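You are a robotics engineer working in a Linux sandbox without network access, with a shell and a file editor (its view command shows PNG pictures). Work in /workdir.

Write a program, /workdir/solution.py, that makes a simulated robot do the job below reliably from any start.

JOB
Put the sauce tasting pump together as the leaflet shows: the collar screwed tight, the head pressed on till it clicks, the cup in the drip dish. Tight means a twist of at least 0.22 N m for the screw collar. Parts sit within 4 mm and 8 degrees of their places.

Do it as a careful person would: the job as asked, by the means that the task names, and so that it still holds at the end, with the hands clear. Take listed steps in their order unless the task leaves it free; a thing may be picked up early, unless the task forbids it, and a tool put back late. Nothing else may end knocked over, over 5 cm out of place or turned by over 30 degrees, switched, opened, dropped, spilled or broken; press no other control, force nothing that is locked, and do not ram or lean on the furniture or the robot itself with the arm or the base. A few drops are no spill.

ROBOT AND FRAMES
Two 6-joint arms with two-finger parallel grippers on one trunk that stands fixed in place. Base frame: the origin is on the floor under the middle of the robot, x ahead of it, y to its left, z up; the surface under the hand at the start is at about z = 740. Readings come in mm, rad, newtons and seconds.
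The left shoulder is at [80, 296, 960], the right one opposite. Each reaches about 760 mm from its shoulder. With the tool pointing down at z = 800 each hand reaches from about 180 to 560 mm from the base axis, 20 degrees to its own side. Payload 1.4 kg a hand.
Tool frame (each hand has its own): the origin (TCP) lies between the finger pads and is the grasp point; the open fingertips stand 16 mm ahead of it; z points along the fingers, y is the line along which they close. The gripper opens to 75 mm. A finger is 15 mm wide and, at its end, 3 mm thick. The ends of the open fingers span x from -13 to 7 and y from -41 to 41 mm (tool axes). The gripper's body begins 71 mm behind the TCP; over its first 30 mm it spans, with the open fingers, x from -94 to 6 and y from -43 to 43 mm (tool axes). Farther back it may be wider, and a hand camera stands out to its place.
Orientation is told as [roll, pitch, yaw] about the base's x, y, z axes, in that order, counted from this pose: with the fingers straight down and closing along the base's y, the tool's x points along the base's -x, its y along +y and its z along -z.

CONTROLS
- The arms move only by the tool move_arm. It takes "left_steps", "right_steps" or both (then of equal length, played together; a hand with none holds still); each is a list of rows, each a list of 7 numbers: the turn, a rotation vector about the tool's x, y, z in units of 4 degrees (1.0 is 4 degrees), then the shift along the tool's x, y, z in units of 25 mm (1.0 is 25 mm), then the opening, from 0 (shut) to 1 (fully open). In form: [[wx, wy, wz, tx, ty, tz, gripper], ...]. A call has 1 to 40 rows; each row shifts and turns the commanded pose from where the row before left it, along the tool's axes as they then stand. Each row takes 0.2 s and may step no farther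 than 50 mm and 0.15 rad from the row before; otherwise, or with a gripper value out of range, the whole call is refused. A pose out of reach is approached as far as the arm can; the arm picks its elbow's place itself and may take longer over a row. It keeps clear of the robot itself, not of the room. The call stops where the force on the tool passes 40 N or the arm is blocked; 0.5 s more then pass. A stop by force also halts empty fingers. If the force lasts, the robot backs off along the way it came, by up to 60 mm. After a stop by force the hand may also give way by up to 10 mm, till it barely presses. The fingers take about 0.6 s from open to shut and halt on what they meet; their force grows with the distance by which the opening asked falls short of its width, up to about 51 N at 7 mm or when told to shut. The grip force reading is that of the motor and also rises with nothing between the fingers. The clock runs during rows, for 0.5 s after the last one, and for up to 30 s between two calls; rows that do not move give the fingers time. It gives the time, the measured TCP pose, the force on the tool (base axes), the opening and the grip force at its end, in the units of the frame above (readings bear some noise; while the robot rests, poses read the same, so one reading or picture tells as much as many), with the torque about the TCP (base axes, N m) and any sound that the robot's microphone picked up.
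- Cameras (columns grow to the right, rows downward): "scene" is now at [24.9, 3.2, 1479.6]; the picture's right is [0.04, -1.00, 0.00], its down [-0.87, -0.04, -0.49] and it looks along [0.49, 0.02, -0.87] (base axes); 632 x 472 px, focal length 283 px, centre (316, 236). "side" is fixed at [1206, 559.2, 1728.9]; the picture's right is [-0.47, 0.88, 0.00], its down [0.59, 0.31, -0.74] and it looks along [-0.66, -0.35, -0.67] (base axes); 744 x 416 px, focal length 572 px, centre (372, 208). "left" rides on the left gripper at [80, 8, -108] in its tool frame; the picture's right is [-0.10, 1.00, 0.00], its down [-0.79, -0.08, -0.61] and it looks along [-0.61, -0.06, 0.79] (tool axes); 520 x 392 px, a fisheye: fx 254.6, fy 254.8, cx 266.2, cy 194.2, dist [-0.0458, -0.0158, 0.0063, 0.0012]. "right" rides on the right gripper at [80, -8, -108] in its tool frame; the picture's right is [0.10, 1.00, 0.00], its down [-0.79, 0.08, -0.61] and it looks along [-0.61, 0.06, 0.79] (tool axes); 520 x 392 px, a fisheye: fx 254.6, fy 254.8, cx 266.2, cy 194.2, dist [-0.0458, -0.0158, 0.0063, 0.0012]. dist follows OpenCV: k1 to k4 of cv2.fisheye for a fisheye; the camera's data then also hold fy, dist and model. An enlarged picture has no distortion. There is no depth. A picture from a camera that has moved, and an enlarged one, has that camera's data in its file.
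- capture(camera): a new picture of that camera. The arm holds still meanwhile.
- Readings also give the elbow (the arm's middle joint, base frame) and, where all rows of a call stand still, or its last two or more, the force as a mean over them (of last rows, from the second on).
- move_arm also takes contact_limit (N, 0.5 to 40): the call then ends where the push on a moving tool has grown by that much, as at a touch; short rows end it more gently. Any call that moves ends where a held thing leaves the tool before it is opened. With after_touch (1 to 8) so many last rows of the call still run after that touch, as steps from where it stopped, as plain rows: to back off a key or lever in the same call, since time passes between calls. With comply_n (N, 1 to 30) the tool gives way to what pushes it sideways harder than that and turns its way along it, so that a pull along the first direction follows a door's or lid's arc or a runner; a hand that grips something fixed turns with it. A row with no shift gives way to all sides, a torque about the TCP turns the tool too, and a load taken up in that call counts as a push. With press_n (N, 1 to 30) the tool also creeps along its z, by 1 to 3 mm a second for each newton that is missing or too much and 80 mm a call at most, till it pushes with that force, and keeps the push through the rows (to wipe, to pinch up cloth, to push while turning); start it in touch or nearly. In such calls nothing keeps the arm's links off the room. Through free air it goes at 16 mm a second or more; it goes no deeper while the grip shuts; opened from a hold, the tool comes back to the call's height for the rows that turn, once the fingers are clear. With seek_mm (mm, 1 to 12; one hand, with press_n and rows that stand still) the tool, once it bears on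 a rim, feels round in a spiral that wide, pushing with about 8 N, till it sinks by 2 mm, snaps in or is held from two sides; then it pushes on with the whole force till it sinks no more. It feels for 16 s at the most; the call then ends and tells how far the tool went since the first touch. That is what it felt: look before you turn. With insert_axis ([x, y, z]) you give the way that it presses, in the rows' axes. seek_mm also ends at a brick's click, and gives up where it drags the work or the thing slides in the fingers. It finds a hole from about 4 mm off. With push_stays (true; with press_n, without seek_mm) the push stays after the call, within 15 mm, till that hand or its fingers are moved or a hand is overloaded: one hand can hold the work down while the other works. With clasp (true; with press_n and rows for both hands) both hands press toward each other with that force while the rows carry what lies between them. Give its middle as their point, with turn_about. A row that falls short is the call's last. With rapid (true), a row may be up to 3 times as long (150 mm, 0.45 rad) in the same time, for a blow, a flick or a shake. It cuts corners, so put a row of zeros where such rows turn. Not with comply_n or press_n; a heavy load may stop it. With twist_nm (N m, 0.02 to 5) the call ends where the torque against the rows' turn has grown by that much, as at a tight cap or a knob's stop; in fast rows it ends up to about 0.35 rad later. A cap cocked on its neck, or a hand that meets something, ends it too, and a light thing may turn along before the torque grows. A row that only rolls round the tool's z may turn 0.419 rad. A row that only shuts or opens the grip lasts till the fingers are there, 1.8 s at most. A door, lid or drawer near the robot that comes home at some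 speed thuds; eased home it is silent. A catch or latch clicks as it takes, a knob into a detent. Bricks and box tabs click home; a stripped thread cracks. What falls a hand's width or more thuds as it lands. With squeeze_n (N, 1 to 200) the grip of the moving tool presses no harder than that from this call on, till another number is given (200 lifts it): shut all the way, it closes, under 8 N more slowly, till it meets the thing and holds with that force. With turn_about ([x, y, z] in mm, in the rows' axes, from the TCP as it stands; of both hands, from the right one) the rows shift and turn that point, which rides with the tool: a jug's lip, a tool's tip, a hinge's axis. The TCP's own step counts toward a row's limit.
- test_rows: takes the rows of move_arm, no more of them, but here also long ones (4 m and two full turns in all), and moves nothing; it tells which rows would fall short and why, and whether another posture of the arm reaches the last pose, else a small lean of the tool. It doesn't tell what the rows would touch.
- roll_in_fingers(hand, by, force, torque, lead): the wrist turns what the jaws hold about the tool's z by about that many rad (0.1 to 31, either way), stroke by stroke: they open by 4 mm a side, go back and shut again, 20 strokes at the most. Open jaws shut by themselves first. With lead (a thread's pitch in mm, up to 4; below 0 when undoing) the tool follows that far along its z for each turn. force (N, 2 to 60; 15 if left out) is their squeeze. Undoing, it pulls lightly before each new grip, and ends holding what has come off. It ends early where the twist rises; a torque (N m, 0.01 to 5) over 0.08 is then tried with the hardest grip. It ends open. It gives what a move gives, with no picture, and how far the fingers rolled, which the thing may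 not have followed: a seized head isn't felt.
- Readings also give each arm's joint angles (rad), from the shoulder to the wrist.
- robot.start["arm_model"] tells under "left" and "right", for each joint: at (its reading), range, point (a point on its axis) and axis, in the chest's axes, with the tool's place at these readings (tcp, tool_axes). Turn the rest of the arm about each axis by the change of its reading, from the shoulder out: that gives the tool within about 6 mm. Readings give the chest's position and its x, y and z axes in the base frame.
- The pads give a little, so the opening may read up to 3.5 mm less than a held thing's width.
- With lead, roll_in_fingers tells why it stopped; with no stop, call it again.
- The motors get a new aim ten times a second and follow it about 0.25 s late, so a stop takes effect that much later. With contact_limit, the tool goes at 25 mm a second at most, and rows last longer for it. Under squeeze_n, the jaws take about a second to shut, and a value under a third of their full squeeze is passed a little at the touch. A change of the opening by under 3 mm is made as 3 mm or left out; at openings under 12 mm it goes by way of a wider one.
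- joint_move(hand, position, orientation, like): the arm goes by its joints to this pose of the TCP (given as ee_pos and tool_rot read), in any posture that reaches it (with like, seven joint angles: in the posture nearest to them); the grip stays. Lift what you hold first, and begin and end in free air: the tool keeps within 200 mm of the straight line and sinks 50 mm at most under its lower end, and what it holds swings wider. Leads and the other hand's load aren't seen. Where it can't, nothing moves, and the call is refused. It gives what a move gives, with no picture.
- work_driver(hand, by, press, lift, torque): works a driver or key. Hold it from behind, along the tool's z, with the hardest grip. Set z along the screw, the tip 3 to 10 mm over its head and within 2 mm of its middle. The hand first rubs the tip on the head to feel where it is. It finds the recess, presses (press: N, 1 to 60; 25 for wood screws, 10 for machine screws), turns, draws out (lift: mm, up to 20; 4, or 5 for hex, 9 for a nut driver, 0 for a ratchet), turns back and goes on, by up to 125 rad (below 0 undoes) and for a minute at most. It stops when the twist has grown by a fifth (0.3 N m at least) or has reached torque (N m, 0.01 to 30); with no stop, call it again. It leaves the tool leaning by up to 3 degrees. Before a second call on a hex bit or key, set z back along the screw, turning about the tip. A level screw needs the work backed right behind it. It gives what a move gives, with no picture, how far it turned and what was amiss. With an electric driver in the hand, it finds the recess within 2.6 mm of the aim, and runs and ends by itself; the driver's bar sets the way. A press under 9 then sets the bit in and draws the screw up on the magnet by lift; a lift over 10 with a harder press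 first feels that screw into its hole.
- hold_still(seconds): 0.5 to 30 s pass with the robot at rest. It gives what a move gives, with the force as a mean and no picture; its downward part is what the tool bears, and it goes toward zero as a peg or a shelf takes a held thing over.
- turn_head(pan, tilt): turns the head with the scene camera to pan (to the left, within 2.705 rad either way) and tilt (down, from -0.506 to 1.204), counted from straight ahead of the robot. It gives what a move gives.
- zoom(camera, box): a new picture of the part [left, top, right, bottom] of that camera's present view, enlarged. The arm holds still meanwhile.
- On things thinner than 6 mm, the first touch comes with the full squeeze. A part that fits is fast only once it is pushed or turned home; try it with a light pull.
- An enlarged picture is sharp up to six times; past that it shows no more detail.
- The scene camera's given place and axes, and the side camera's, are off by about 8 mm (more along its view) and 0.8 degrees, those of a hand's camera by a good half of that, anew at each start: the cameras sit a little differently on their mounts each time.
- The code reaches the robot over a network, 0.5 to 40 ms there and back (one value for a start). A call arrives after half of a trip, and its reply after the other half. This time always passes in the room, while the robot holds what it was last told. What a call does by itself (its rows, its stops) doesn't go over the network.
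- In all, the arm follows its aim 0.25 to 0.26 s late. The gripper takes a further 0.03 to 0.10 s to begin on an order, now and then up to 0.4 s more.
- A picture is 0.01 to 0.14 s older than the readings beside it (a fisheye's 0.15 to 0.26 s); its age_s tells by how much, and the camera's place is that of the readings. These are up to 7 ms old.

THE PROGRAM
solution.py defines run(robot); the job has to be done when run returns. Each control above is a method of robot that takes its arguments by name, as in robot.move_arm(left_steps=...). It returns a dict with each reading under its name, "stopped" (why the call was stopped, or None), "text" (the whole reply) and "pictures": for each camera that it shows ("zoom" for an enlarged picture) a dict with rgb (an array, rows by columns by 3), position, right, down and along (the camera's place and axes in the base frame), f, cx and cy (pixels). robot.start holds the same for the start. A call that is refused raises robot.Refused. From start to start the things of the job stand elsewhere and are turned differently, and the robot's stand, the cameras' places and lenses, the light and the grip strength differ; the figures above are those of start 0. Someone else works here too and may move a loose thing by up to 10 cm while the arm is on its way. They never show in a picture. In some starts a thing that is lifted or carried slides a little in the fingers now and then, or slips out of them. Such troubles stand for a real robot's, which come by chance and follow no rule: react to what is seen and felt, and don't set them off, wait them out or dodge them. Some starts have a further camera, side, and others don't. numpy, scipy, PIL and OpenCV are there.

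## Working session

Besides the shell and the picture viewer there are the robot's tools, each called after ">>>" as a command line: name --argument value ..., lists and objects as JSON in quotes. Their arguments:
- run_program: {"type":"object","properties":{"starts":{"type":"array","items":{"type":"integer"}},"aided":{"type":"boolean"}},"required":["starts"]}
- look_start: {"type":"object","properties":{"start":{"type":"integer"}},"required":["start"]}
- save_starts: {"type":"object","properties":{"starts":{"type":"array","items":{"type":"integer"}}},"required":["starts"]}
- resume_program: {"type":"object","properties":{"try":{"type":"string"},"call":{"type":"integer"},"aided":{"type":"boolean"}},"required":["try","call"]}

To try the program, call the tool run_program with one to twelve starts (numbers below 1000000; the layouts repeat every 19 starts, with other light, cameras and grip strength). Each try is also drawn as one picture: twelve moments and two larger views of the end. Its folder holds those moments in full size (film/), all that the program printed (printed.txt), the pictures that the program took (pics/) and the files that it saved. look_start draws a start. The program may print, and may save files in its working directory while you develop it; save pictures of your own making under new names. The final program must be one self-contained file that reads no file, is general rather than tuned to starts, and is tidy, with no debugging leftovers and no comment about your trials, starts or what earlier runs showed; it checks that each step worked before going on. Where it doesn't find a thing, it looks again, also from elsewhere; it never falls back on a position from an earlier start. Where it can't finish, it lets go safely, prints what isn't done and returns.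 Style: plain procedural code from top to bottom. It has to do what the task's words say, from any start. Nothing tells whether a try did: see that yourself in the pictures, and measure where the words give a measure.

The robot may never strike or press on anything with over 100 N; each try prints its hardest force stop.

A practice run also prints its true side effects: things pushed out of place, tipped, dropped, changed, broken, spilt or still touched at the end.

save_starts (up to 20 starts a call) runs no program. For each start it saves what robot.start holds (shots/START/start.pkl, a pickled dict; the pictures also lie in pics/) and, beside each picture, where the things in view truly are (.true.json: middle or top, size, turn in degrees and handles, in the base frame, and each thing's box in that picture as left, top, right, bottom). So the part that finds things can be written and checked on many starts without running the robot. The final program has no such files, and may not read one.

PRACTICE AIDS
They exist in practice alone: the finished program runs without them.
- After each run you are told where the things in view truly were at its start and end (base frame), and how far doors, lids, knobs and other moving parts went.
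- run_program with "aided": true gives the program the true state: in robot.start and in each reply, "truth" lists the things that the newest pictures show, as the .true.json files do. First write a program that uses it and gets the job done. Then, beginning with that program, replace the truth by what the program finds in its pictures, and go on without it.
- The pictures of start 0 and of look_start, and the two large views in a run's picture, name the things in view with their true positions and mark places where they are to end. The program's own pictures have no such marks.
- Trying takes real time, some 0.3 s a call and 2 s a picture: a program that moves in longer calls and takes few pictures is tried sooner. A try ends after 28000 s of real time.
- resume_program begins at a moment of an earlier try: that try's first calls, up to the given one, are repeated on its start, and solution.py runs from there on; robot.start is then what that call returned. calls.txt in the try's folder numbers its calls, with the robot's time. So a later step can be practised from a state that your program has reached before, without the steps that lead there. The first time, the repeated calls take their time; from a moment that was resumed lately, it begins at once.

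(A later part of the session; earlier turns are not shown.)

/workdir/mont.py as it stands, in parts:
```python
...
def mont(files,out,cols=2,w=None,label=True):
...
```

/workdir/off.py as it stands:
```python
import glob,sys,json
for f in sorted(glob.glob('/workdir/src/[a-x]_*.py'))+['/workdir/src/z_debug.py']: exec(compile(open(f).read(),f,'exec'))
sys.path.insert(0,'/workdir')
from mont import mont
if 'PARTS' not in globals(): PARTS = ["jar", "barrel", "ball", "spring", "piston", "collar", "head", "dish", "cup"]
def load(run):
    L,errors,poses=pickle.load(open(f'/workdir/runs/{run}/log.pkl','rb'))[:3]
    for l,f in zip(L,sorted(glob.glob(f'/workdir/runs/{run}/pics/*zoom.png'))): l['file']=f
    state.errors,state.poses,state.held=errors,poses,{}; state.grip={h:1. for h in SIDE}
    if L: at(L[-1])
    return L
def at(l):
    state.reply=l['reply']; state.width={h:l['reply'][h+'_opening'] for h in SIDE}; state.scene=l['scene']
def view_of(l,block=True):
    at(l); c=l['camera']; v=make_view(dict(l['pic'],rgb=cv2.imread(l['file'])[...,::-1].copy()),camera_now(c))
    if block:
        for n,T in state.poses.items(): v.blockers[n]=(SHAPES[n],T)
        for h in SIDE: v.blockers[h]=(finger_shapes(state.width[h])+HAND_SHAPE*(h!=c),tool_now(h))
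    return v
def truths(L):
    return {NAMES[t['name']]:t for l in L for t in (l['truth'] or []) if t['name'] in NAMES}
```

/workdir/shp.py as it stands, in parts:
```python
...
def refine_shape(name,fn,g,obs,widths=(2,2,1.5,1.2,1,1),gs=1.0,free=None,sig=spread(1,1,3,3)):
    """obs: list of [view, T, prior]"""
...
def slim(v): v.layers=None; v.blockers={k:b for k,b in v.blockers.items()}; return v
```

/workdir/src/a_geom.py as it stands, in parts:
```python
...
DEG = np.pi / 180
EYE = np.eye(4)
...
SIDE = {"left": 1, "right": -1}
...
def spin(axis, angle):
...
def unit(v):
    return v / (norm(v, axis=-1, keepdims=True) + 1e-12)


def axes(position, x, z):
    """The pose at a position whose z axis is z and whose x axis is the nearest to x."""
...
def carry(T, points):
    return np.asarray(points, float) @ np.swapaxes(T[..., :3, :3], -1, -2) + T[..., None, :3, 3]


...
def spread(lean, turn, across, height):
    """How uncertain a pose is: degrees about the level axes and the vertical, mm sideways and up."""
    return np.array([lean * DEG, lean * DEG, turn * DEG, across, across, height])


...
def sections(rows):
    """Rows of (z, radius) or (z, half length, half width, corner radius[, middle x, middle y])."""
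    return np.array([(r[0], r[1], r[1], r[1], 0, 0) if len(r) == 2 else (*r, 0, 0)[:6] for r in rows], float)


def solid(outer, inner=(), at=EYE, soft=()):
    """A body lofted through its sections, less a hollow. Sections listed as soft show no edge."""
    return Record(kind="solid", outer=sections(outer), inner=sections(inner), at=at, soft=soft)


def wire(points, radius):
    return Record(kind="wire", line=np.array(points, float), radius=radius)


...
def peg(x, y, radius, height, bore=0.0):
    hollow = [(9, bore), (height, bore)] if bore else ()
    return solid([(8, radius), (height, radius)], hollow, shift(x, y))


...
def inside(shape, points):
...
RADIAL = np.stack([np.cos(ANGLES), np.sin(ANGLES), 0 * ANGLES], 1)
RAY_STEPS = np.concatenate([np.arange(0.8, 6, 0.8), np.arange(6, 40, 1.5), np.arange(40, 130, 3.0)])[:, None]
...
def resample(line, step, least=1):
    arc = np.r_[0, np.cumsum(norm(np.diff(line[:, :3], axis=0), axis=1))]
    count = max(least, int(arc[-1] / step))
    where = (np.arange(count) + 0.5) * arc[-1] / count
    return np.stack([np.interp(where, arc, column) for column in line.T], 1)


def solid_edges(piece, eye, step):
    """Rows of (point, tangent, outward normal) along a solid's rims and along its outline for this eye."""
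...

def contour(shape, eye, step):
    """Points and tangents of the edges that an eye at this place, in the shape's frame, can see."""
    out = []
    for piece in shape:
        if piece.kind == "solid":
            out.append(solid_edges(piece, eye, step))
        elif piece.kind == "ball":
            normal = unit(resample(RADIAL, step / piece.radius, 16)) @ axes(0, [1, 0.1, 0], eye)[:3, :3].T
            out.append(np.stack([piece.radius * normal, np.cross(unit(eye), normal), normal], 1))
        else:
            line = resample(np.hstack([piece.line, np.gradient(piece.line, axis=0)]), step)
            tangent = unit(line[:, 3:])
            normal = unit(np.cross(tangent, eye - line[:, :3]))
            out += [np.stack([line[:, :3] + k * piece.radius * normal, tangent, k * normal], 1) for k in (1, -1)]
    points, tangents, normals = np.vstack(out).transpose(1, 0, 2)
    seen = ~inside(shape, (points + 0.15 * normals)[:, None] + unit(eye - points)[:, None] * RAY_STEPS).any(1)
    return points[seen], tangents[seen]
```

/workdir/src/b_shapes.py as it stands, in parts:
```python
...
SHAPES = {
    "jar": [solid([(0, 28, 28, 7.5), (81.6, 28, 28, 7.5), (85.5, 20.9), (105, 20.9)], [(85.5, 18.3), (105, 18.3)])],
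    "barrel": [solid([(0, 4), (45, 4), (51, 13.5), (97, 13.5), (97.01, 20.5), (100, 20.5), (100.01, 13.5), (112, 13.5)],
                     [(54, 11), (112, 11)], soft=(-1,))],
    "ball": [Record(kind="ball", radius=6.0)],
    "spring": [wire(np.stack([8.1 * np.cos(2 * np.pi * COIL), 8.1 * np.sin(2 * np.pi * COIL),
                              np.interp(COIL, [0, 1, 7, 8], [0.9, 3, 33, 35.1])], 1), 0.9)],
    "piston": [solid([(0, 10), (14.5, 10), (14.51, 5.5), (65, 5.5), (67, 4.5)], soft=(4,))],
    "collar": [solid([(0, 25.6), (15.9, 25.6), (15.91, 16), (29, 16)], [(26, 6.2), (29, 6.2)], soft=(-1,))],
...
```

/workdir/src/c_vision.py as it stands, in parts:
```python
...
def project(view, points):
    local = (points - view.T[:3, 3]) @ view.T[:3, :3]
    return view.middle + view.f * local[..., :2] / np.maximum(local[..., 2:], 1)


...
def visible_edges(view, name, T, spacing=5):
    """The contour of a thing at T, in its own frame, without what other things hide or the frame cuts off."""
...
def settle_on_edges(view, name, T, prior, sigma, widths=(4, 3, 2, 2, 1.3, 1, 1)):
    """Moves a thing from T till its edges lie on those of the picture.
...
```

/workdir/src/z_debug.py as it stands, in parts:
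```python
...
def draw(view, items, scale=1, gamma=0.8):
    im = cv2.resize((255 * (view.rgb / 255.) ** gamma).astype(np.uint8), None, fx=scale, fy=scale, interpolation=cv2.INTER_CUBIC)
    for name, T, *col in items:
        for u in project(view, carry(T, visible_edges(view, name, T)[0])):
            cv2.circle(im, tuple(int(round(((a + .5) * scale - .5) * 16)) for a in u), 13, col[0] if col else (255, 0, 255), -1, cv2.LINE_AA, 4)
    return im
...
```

```bash
cd /workdir; cat > t.py <<'E'
exec(open('/workdir/shp.py').read())
P=pickle.load(open('parts5.pkl','rb'))
cache={}
def getobs(n,qmin):
    obs=[]
    for run,k,T,T0,q in P[n]:
        if q<qmin: continue
        L=load(run); l=L[k]
        v=slim(view_of(l)); v.blockers={h:v.blockers[h] for h in SIDE}; obs.append([v,T,T])
    return obs
def crop(o,n,pad=20,w=440,over=True):
    v,T,_=o; uv=project(v,carry(T,visible_edges(v,n,T)[0])); c=(uv.min(0)+uv.max(0))/2; r=np.ptp(uv,axis=0).max()/2+pad
    im=draw(v,[(n,T)] if over else [],2); return cv2.warpAffine(im,np.array([[w/(4*r),0,-(c[0]-r)*w/(2*r)],[0,w/(4*r),-(c[1]-r)*w/(2*r)]]),(w,w),flags=cv2.INTER_AREA)
ims=[]
sig=spread(2,2,4,4)
o=getobs('barrel',.5)
g=refine_shape('barrel',lambda g:[solid([(0,g[0]),(g[1],g[0]),(g[2],g[3]),(g[4],g[3]),(g[4]+.01,20.5),(g[5],20.5),(g[5]+.01,g[6]),(112,g[6])],[(54,g[7]),(112,g[7])],soft=(-1,))],[4,44.6,51,13.3,96,99,13.5,11],o,(3,2,2,2,1.5,1.2,1,1),sig=sig)
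ims+=[crop(x,'barrel') for x in o[1:8:2]]
o=getobs('piston',.5)
g=refine_shape('piston',lambda g:[solid([(0,10),(g[0],10),(g[0]+.01,g[1]),(g[2],g[1]),(67,g[3])],soft=(4,))],[14.5,5.5,65,4.5],o,sig=sig)
ims+=[crop(x,'piston') for x in o[1:8:2]]
o=getobs('collar',.45)
g=refine_shape('collar',lambda g:[solid([(0,25.7),(g[0],25.7),(g[0]+.01,g[1]),(29,g[1])],[(26,g[2]),(29,g[2])],soft=(-1,))],[15.9,16,6.2],o,sig=sig)
ims+=[crop(x,'collar') for x in o[1:8:2]]
mont(ims,'m.png',4)
E
cp t.py /tmp/t1.py; time python3 t.py
```

```text
barrel 0.77 [  3.99  45.98  51.95  13.08  97.9  100.51  13.54  11.42]
piston 0.806 [14.69  5.42 65.14  4.49]
collar 0.674 [15.88 16.05  6.16]
real	0m20.476s
user	0m18.173s
sys	0m0.790s
```

View /workdir/m.png

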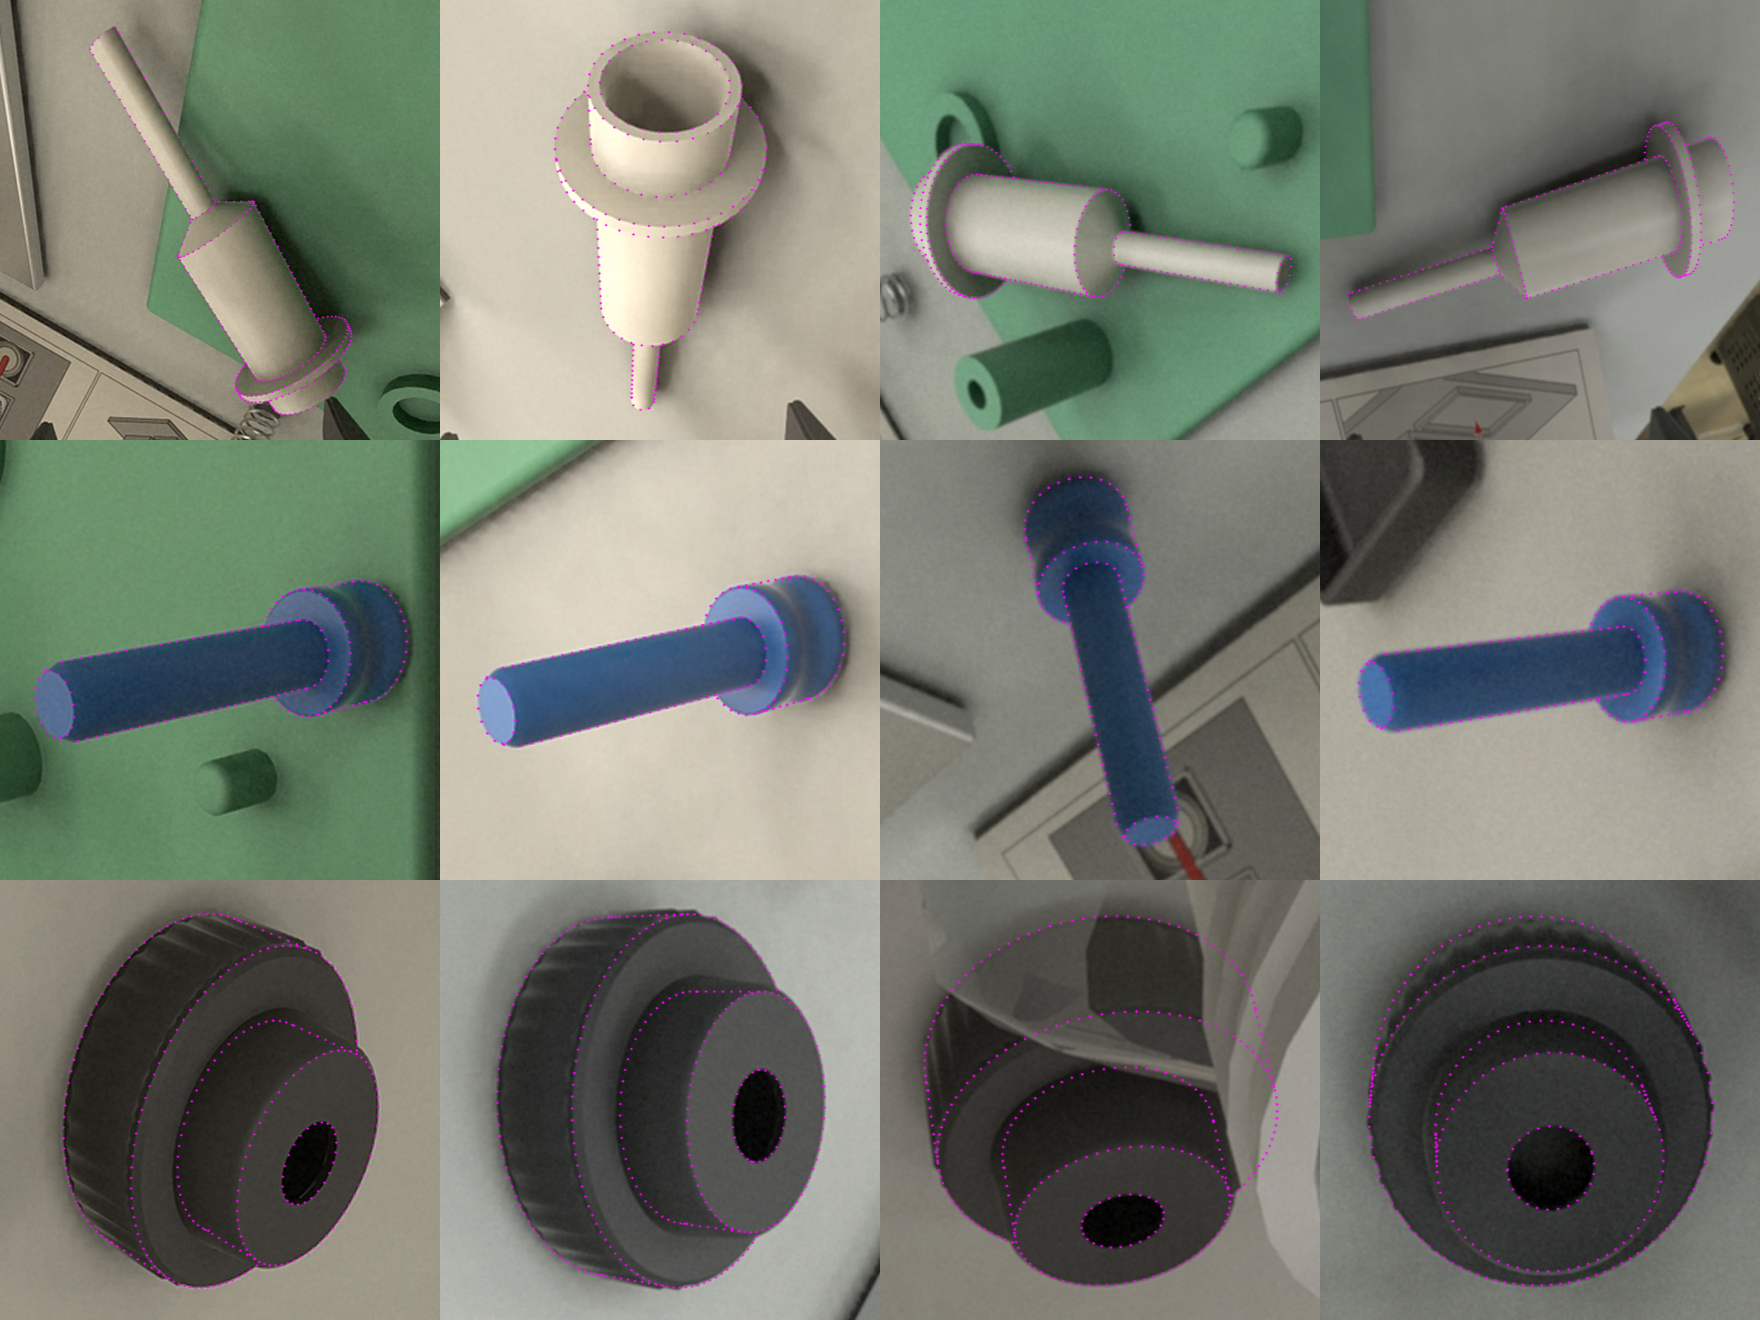

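```bash
cd /workdir; head -16 /tmp/t1.py | sed '/^o=getobs/,$d' > /tmp/h.py; cat /tmp/h.py > t.py; cat >> t.py <<'E'
o=getobs('collar',.5)
g=refine_shape('collar',lambda g:[solid([(0,25.7),(g[4],25.7),(g[0],g[5]),(g[0]+.01,g[3]),(29,g[1])],[(26,g[2]),(29,g[2])],soft=(-1,2))],[15.9,16,6.2,17,14,25],o,sig=sig)
ims+=[crop(x,'collar') for x in o[1:4:2]]
o=getobs('head',.55)
def head(g):
    a=np.linspace(0,np.pi/2,5); arc=[(g[9]-g[10]+g[10]*np.sin(t),0,g[8]-g[10]+g[10]*np.cos(t)) for t in a]
    return [solid([(0,g[0]),(g[1],g[0]),(g[1]+.01,g[2]),(g[3],19),(g[4],19),(32,g[5])],soft=(2,4,5)),wire([(12,0,g[6]),*arc,(g[9]+g[11],0,g[12])],g[7])]
g=refine_shape('head',head,[10.2,24.5,18,27,29.5,17.3,18.4,4,16.6,71.7,8,0,2],o,sig=sig,free=[0,1,2,5,6,7,8,9,10,11])
ims+=[crop(x,'head') for x in o[1:12:2]]
o=getobs('jar',.5)
g=refine_shape('jar',lambda g:[solid([(0,28,28,g[0]),(g[1],28,28,g[0]),(g[2],g[3]),(105,g[5])],[(g[2],g[4]),(105,g[4])])],[7.5,81.6,85.5,20.9,18.3,20.9],o,sig=sig)
ims+=[crop(x,'jar') for x in o[1:8:2]]
mont(ims,'m.png',4)
E
time python3 t.py
```

```text
collar 0.737 [15.94 16.04  6.15 17.65 15.58 25.56]
head 0.775 [10.5  25.21 18.5  27.   29.5  17.48 18.37  3.96 16.62 72.06  8.09 -0.07  2.  ]
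jar 0.684 [ 7.58 82.04 85.46 21.16 18.53 21.21]
real	0m18.733s
user	0m17.635s
sys	0m0.685s
```

View /workdir/m.png

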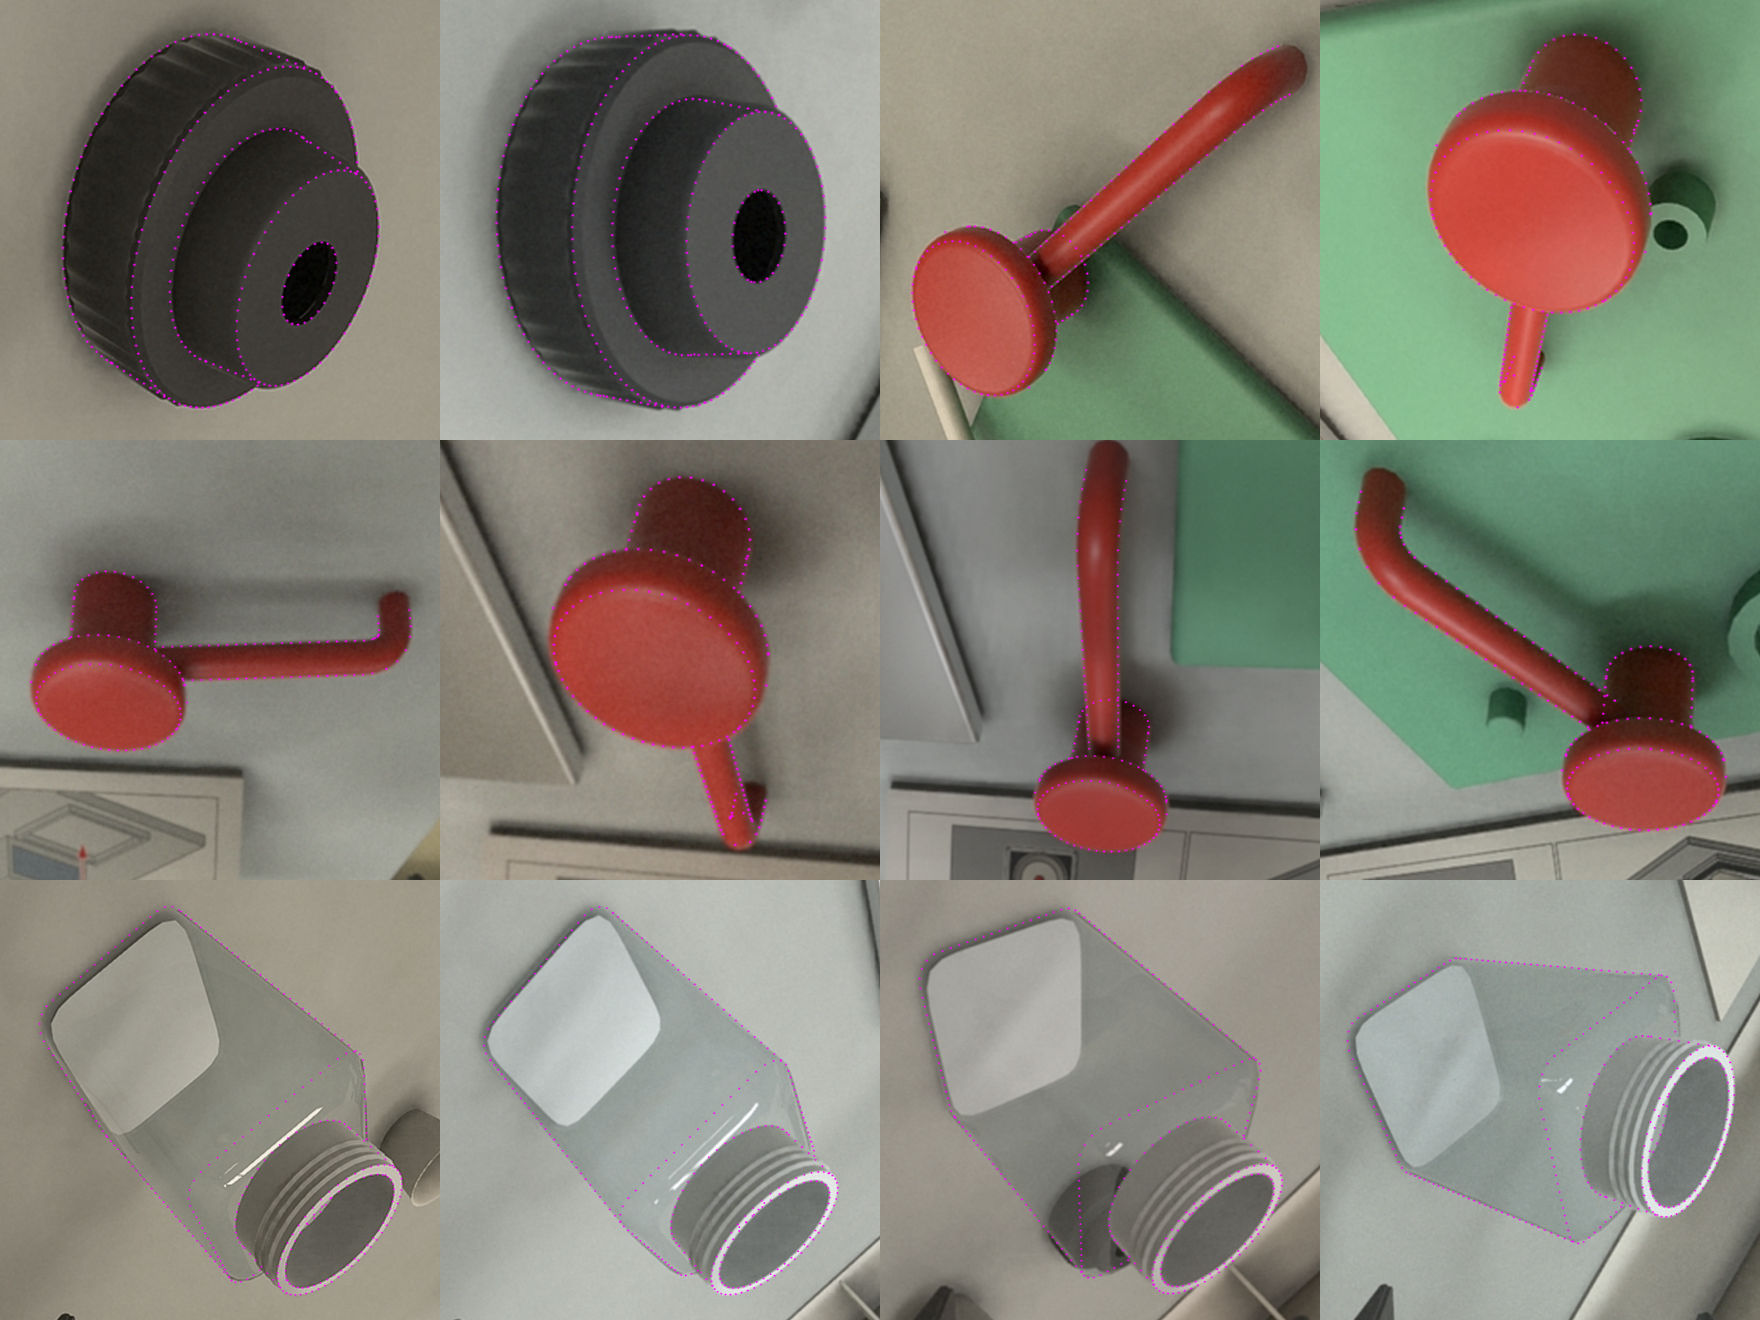

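```bash
cd /workdir; cat > /tmp/ed.py <<'E'
p='/workdir/src/a_geom.py'; s=open(p).read()
s=s.replace('''def solid(outer, inner=(), at=EYE, soft=()):
    """A body lofted through its sections, less a hollow. Sections listed as soft show no edge."""
    return Record(kind="solid", outer=sections(outer), inner=sections(inner), at=at, soft=soft)
''','''def solid(outer, inner=(), at=EYE, soft=(), clear=False):
    """A body lofted through its sections, less a hollow. Sections listed as soft show no edge."""
    return Record(kind="solid", outer=sections(outer), inner=sections(inner), at=at, soft=soft, clear=clear)
''')
a=s.index('def contour(')
s=s[:a]+'''def contour(shape, eye, step):
    """Points and tangents of the edges that an eye at this place, in the shape's frame, can see."""
    out = []
    for piece in shape:
        if piece.kind == "solid":
            edges = solid_edges(piece, eye, step)
        elif piece.kind == "ball":
            normal = unit(resample(RADIAL, step / piece.radius, 16)) @ axes(0, [1, 0.1, 0], eye)[:3, :3].T
            edges = np.stack([piece.radius * normal, np.cross(unit(eye), normal), normal], 1)
        else:
            line = resample(np.hstack([piece.line, np.gradient(piece.line, axis=0)]), step)
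            tangent = unit(line[:, 3:])
            normal = unit(np.cross(tangent, eye - line[:, :3]))
            edges = np.vstack([np.stack([line[:, :3] + piece.radius * n, tangent, n], 1) for n in (normal, -normal)])
        rays = (edges[:, :1] + 0.15 * edges[:, 2:]) + unit(eye - edges[:, :1]) * RAY_STEPS
        screens = [other for other in shape if other.kind == "solid" and (other is piece or not other.clear)]
        out.append(edges[~inside(screens, rays).any(1)])
    return np.vstack(out)[:, 0], np.vstack(out)[:, 1]
'''
open(p,'w').write(s)
p='/workdir/src/b_shapes.py'; s=open(p).read()
a=s.index('    "jar"'); b=s.index('    "ball"')
s=s[:a]+'''    "jar": [solid([(0, 28, 28, 7.5), (82, 28, 28, 7.5), (85.4, 21.2)], soft=(3,), clear=True),
            solid([(85.4, 21.2), (105, 21.2)], [(85.4, 18.5), (105, 18.5)], soft=(-1,)), solid([(2.5, 26.3, 26.3, 6)])],
    "barrel": [solid([(0, 4), (46, 4), (52, 13.1), (97.9, 13.1), (97.91, 20.5), (100.5, 20.5), (100.51, 13.5), (112, 13.5)],
                     [(54, 11.4), (112, 11.4)], soft=(-1,))],
'''+s[b:]
a=s.index('    "piston"'); b=s.index('    "dish"')
s=s[:a]+'''    "piston": [solid([(0, 10), (14.7, 10), (14.71, 5.45), (65.1, 5.45), (67, 4.5)], soft=(4,))],
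    "collar": [solid([(0, 25.7), (15.9, 25.6), (15.91, 17.7), (29, 16)], [(26, 6.15), (29, 6.15)], soft=(-1,))],
    "head": [solid([(0, 10.5), (25.2, 10.5), (25.21, 18.5), (27, 19), (29.5, 19), (32, 17.5)], soft=(2, 4, 5)),
             wire([(12, 0, 18.4), (64, 0, 16.6), (67, 0, 16), (69.7, 0, 14.2), (71.4, 0, 11.6), (72, 0, 8.5), (72, 0, 2)], 4)],
'''+s[b:]
open(p,'w').write(s)
E
python3 /tmp/ed.py; cat /tmp/h.py > t.py; cat >> t.py <<'E'
o=getobs('jar',.5)
g=refine_shape('jar',lambda g:[solid([(0,28,28,g[0]),(g[1],28,28,g[0]),(g[2],g[3])],soft=(3,),clear=True),solid([(g[2],g[3]),(105,g[3])],[(g[2],g[4]),(105,g[4])],soft=(-1,)),solid([(g[5],g[6],g[6],g[7])])],[7.5,82,85.4,21.2,18.5,2.5,26.3,6],o,(3,3,2,2,1.5,1.2,1,1),sig=sig)
ims+=[crop(x,'jar') for x in o[0:2]]
o=getobs('dish',.4)
g=refine_shape('dish',lambda g:[solid([(0,g[0],g[1],g[2]),(16,30,26,g[3])],[(g[4],g[5],g[6],g[7]),(16,g[8],g[9],g[10])])],[28.7,24.8,5,5,2.5,26.5,22.6,2,27.7,23.8,2],o,(3,2,2,1.5,1.2,1,1),sig=sig)
ims+=[crop(x,'dish') for x in o[0:2]]
o=getobs('cup',.4)
g=refine_shape('cup',lambda g:[solid([(0,g[0]),(g[4],g[1]),(g[4]+.01,22.2),(36,22.2)],[(1,g[2]),(36,g[3])],soft=(2,3))],[15,21.3,14.2,20.8,34.5],o,(3,2,2,1.5,1.2,1,1),sig=sig)
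ims+=[crop(x,'cup') for x in o[0:2]]
o=getobs('spring',.3)
ims+=[crop(x,'spring',over=False) for x in o[1:8:2]]
o=getobs('board',.45)
g=refine_shape('board',lambda g:[solid([(0,85,115,g[0]),(8,85,115,g[0])]),peg(*g[1:4],54,g[4]),peg(*g[5:10]),peg(*g[10:14]),peg(*g[14:18]),peg(*g[18:23])],[3,40,75,11,4.5,40,0,17,16,12,45,-75,5,18,-45,75,5,22,-45,0,7,20,3],o,(5,4,4,3,3,2,2,1.5,1.2,1,1),gs=3,sig=sig)
ims+=[crop(x,'board') for x in o[0:2]]
mont(ims,'m.png',4)
E
time python3 t.py
```

```text
jar 0.72 [ 5.67 82.89 85.26 21.64 18.91 -1.6  27.06  9.93]
dish 0.71 [28.71 24.99  2.41  4.32  3.25 26.52 22.29  0.81 27.88 23.72  3.9 ]
cup 0.669 [15.58 21.2  14.79 20.91 34.52]
board 0.732 [  2.71  45.5   75.46  10.91   4.12  42.18   0.5   13.37  14.26  13.25  50.99 -75.94   5.14   8.74 -45.6   74.99   4.91  21.47 -45.    -0.32   6.86  15.78   3.22]
real	1m25.048s
user	1m19.535s
sys	0m0.749s
```

View /workdir/m.png

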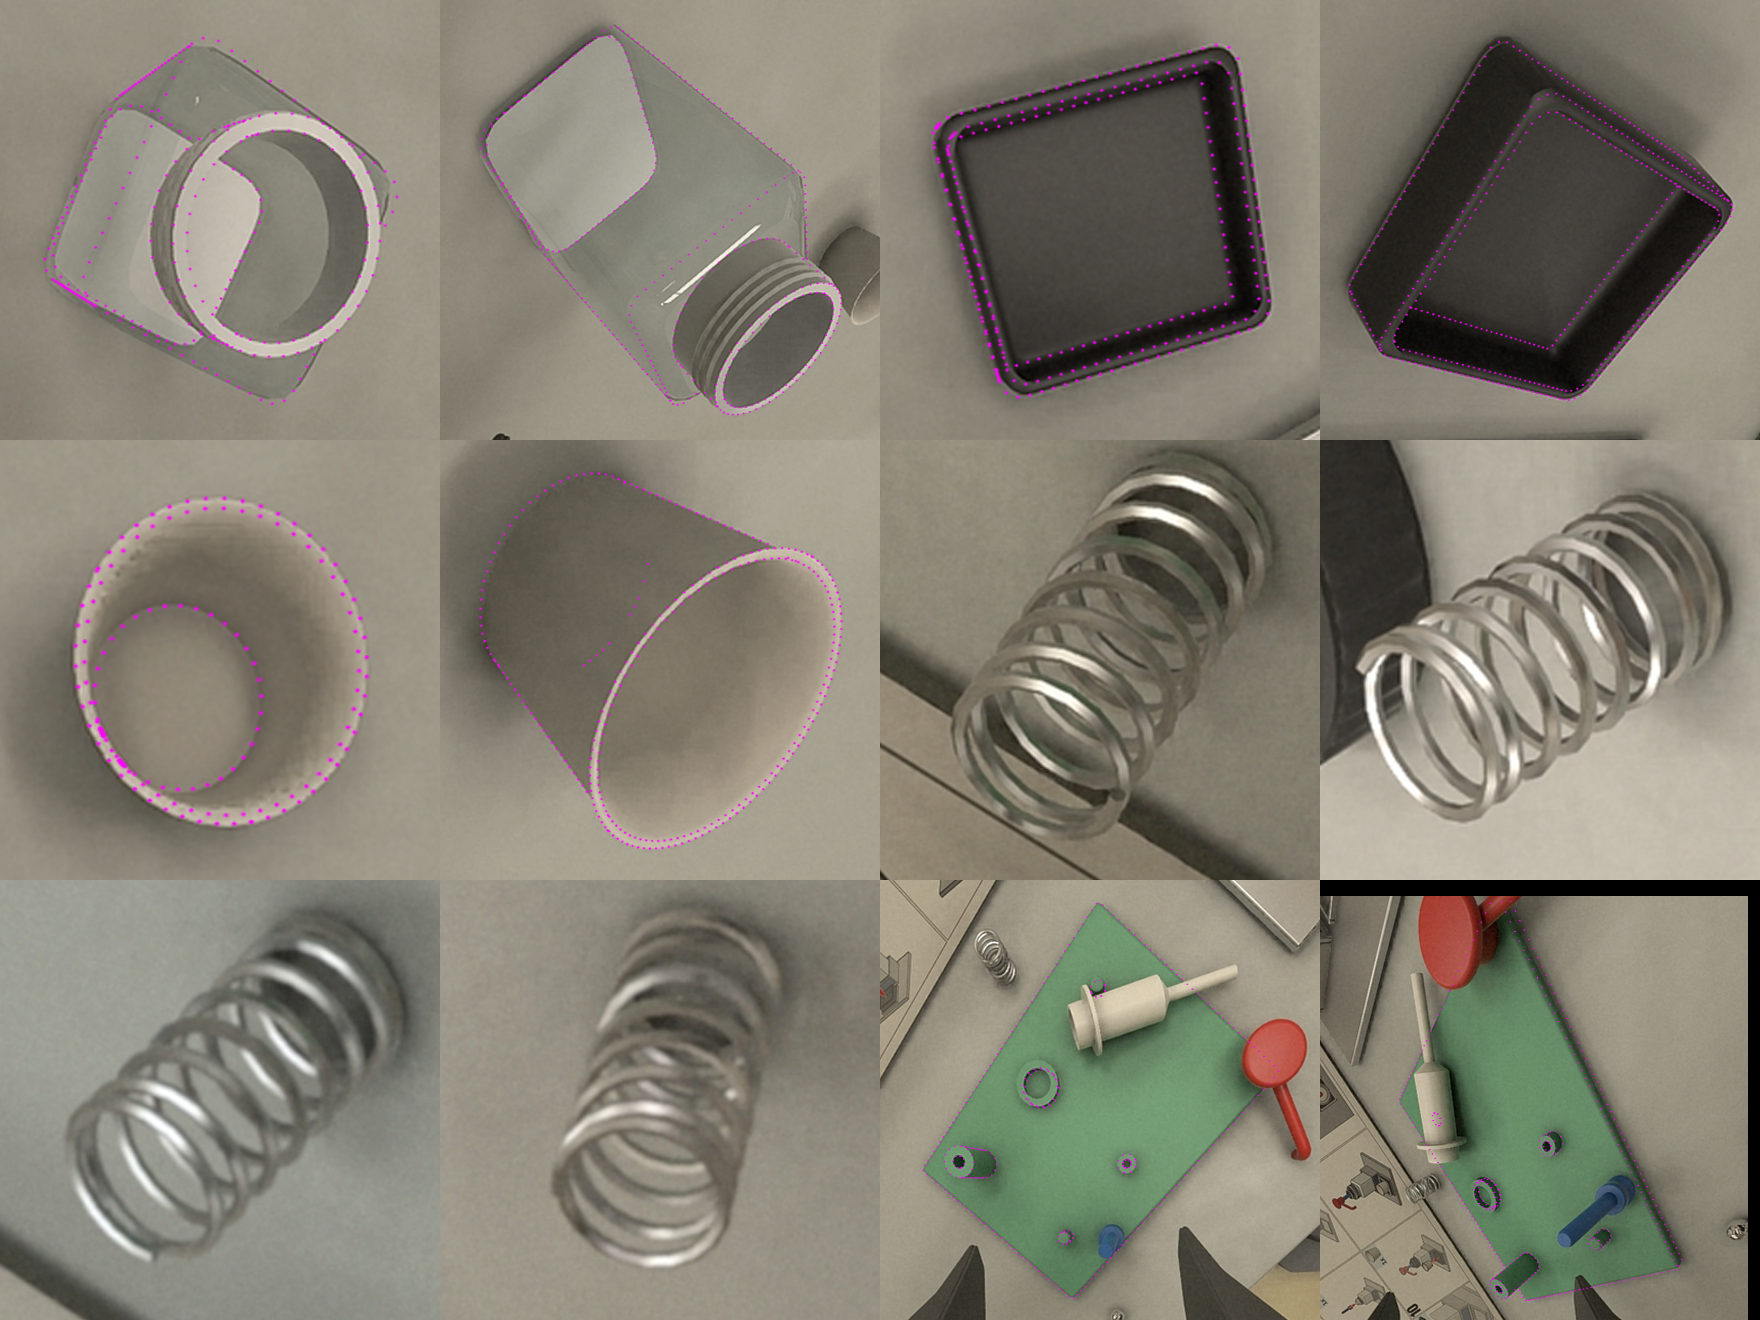

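```bash
cd /workdir; cat /tmp/h.py > t.py; cat >> t.py <<'E'
o=getobs('jar',.5)
g=refine_shape('jar',lambda g:[solid([(0,28,28,g[0]),(g[1],28,28,g[0]),(g[2],g[3])],soft=(1,3),clear=True),solid([(g[2],g[3]),(105,g[3])],[(g[2],g[4]),(105,g[4])],soft=(-1,)),solid([(g[5],g[6],g[6],g[7])])],[8,82,85.4,21.2,18.5,0,27,9],o,(3,3,2,2,1.5,1.2,1,1),sig=sig,free=[0,1,2,3,4,6,7])
ims+=[crop(x,'jar') for x in o[0:4]]
o=getobs('spring',.3)[1::2][:6]
def helix(n,hand,e,p,r=8.1,w=.9):
    t=np.linspace(0,n,int(30*n)); return [wire(np.stack([r*np.cos(2*np.pi*t),hand*r*np.sin(2*np.pi*t),np.interp(t,[0,e,n-e,n],[w,w+p*e,36-w-p*e,36-w])],1),w)]
best=(0,)
for n,hand,e,p in [(n,1,e,p) for n in (7,7.5,8,9) for e,p in((1,1.8),(.5,1.8),(1,34.2/n))]+[(8,-1,1,1.8)]:
    SHAPES['spring']=helix(n,hand,e,p); ss=[]
    for v,T,_ in o:
        ss.append(max((settle_on_edges(v,'spring',T@spin('z',a*DEG),T@spin('z',a*DEG),spread(2,30,3,3),(3,2,1.3,1)) for a in range(0,360,60)),key=lambda s:s.quality))
    q=np.mean([s.quality for s in ss]); print(n,hand,e,round(p,1),round(q,3))
    if q>best[0]: best=(q,n,hand,e,p,ss)
_,n,hand,e,p,ss=best
o=[[s.view,s.T,s.T] for s in ss]
refine_shape('spring',lambda g:helix(n,hand,*g),[e,p,8.1,.9],o,sig=spread(2,30,3,3),gs=.3)
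ims+=[crop(x,'spring') for x in o[0:4]]
mont(ims,'m.png',4)
E
time python3 t.py
```

```text
jar 0.75 [ 7.37 82.44 85.58 21.29 18.6   0.   26.62  9.77]
7 1 1 1.8 0.465
7 1 0.5 1.8 0.494
7 1 1 4.9 0.474
7.5 1 1 1.8 0.477
7.5 1 0.5 1.8 0.471
7.5 1 1 4.6 0.455
8 1 1 1.8 0.482
8 1 0.5 1.8 0.458
8 1 1 4.3 0.452
9 1 1 1.8 0.456
9 1 0.5 1.8 0.452
9 1 1 3.8 0.455
8 -1 1 1.8 0.453
spring 0.532 [0.57 2.75 8.27 0.79]
real	0m22.907s
user	0m20.319s
sys	0m0.581s
```

View /workdir/m.png

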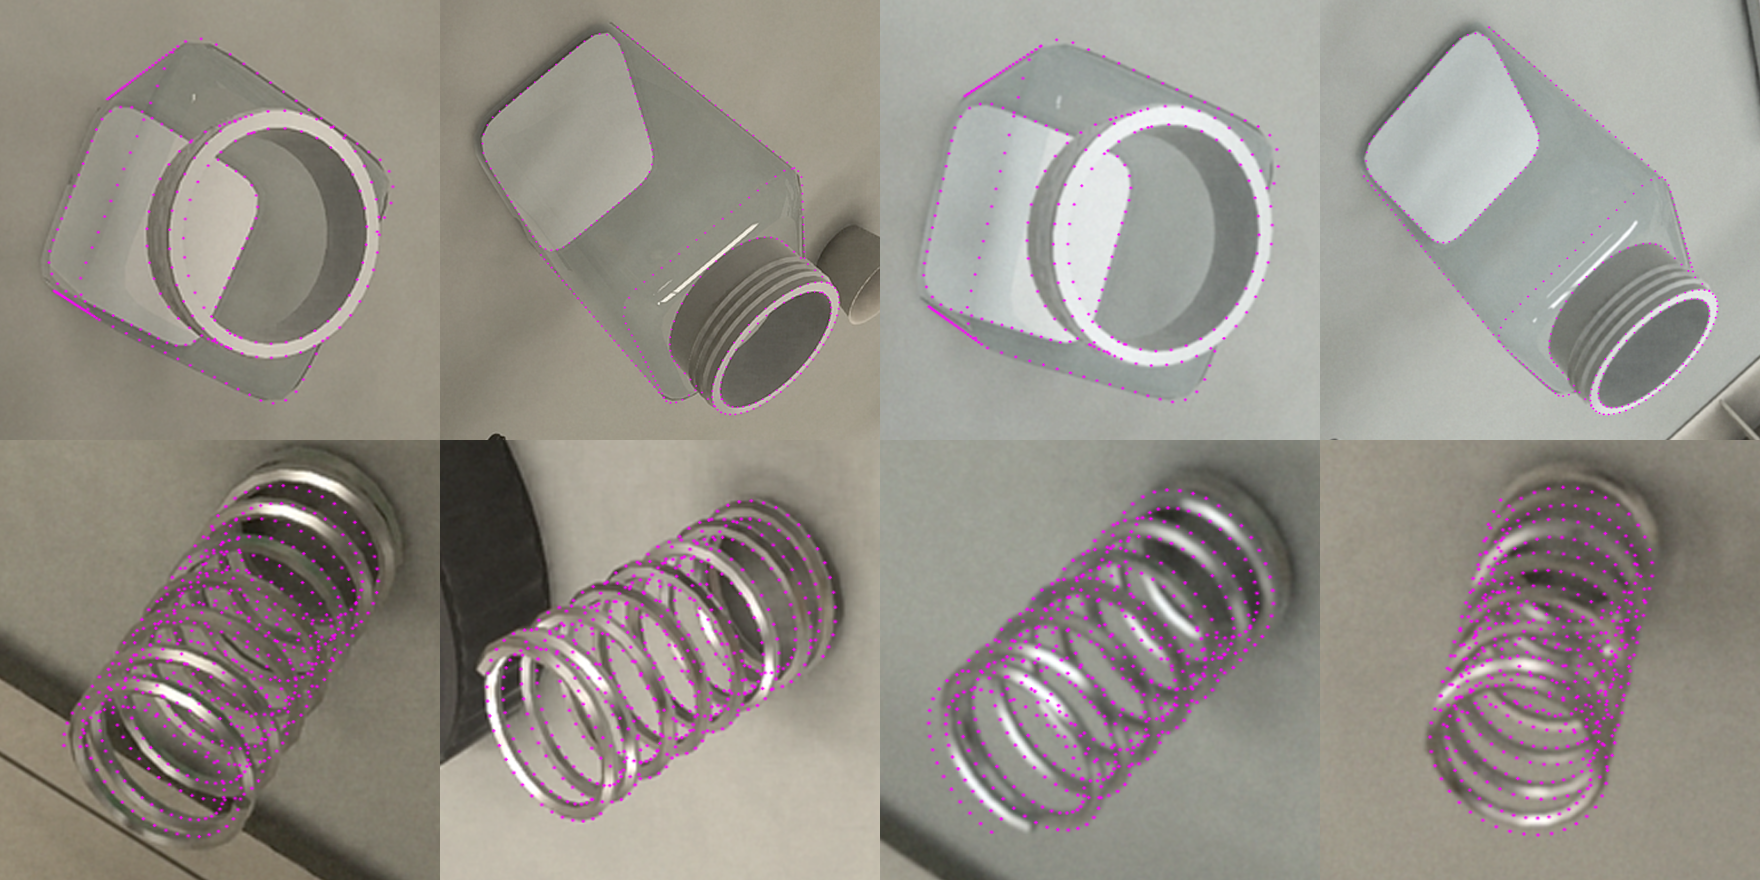

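```bash
cd /workdir; cat /tmp/h.py > t.py; cat >> t.py <<'E'
o=getobs('spring',.3)[1::2]
ims=[crop(x,'spring',35,600,over=False) for x in (o[1],o[4],o[5],o[7],o[8],o[10])]
mont(ims,'m.png',3)
E
time python3 t.py
```

```text
real	0m4.057s
user	0m3.644s
sys	0m0.296s
```

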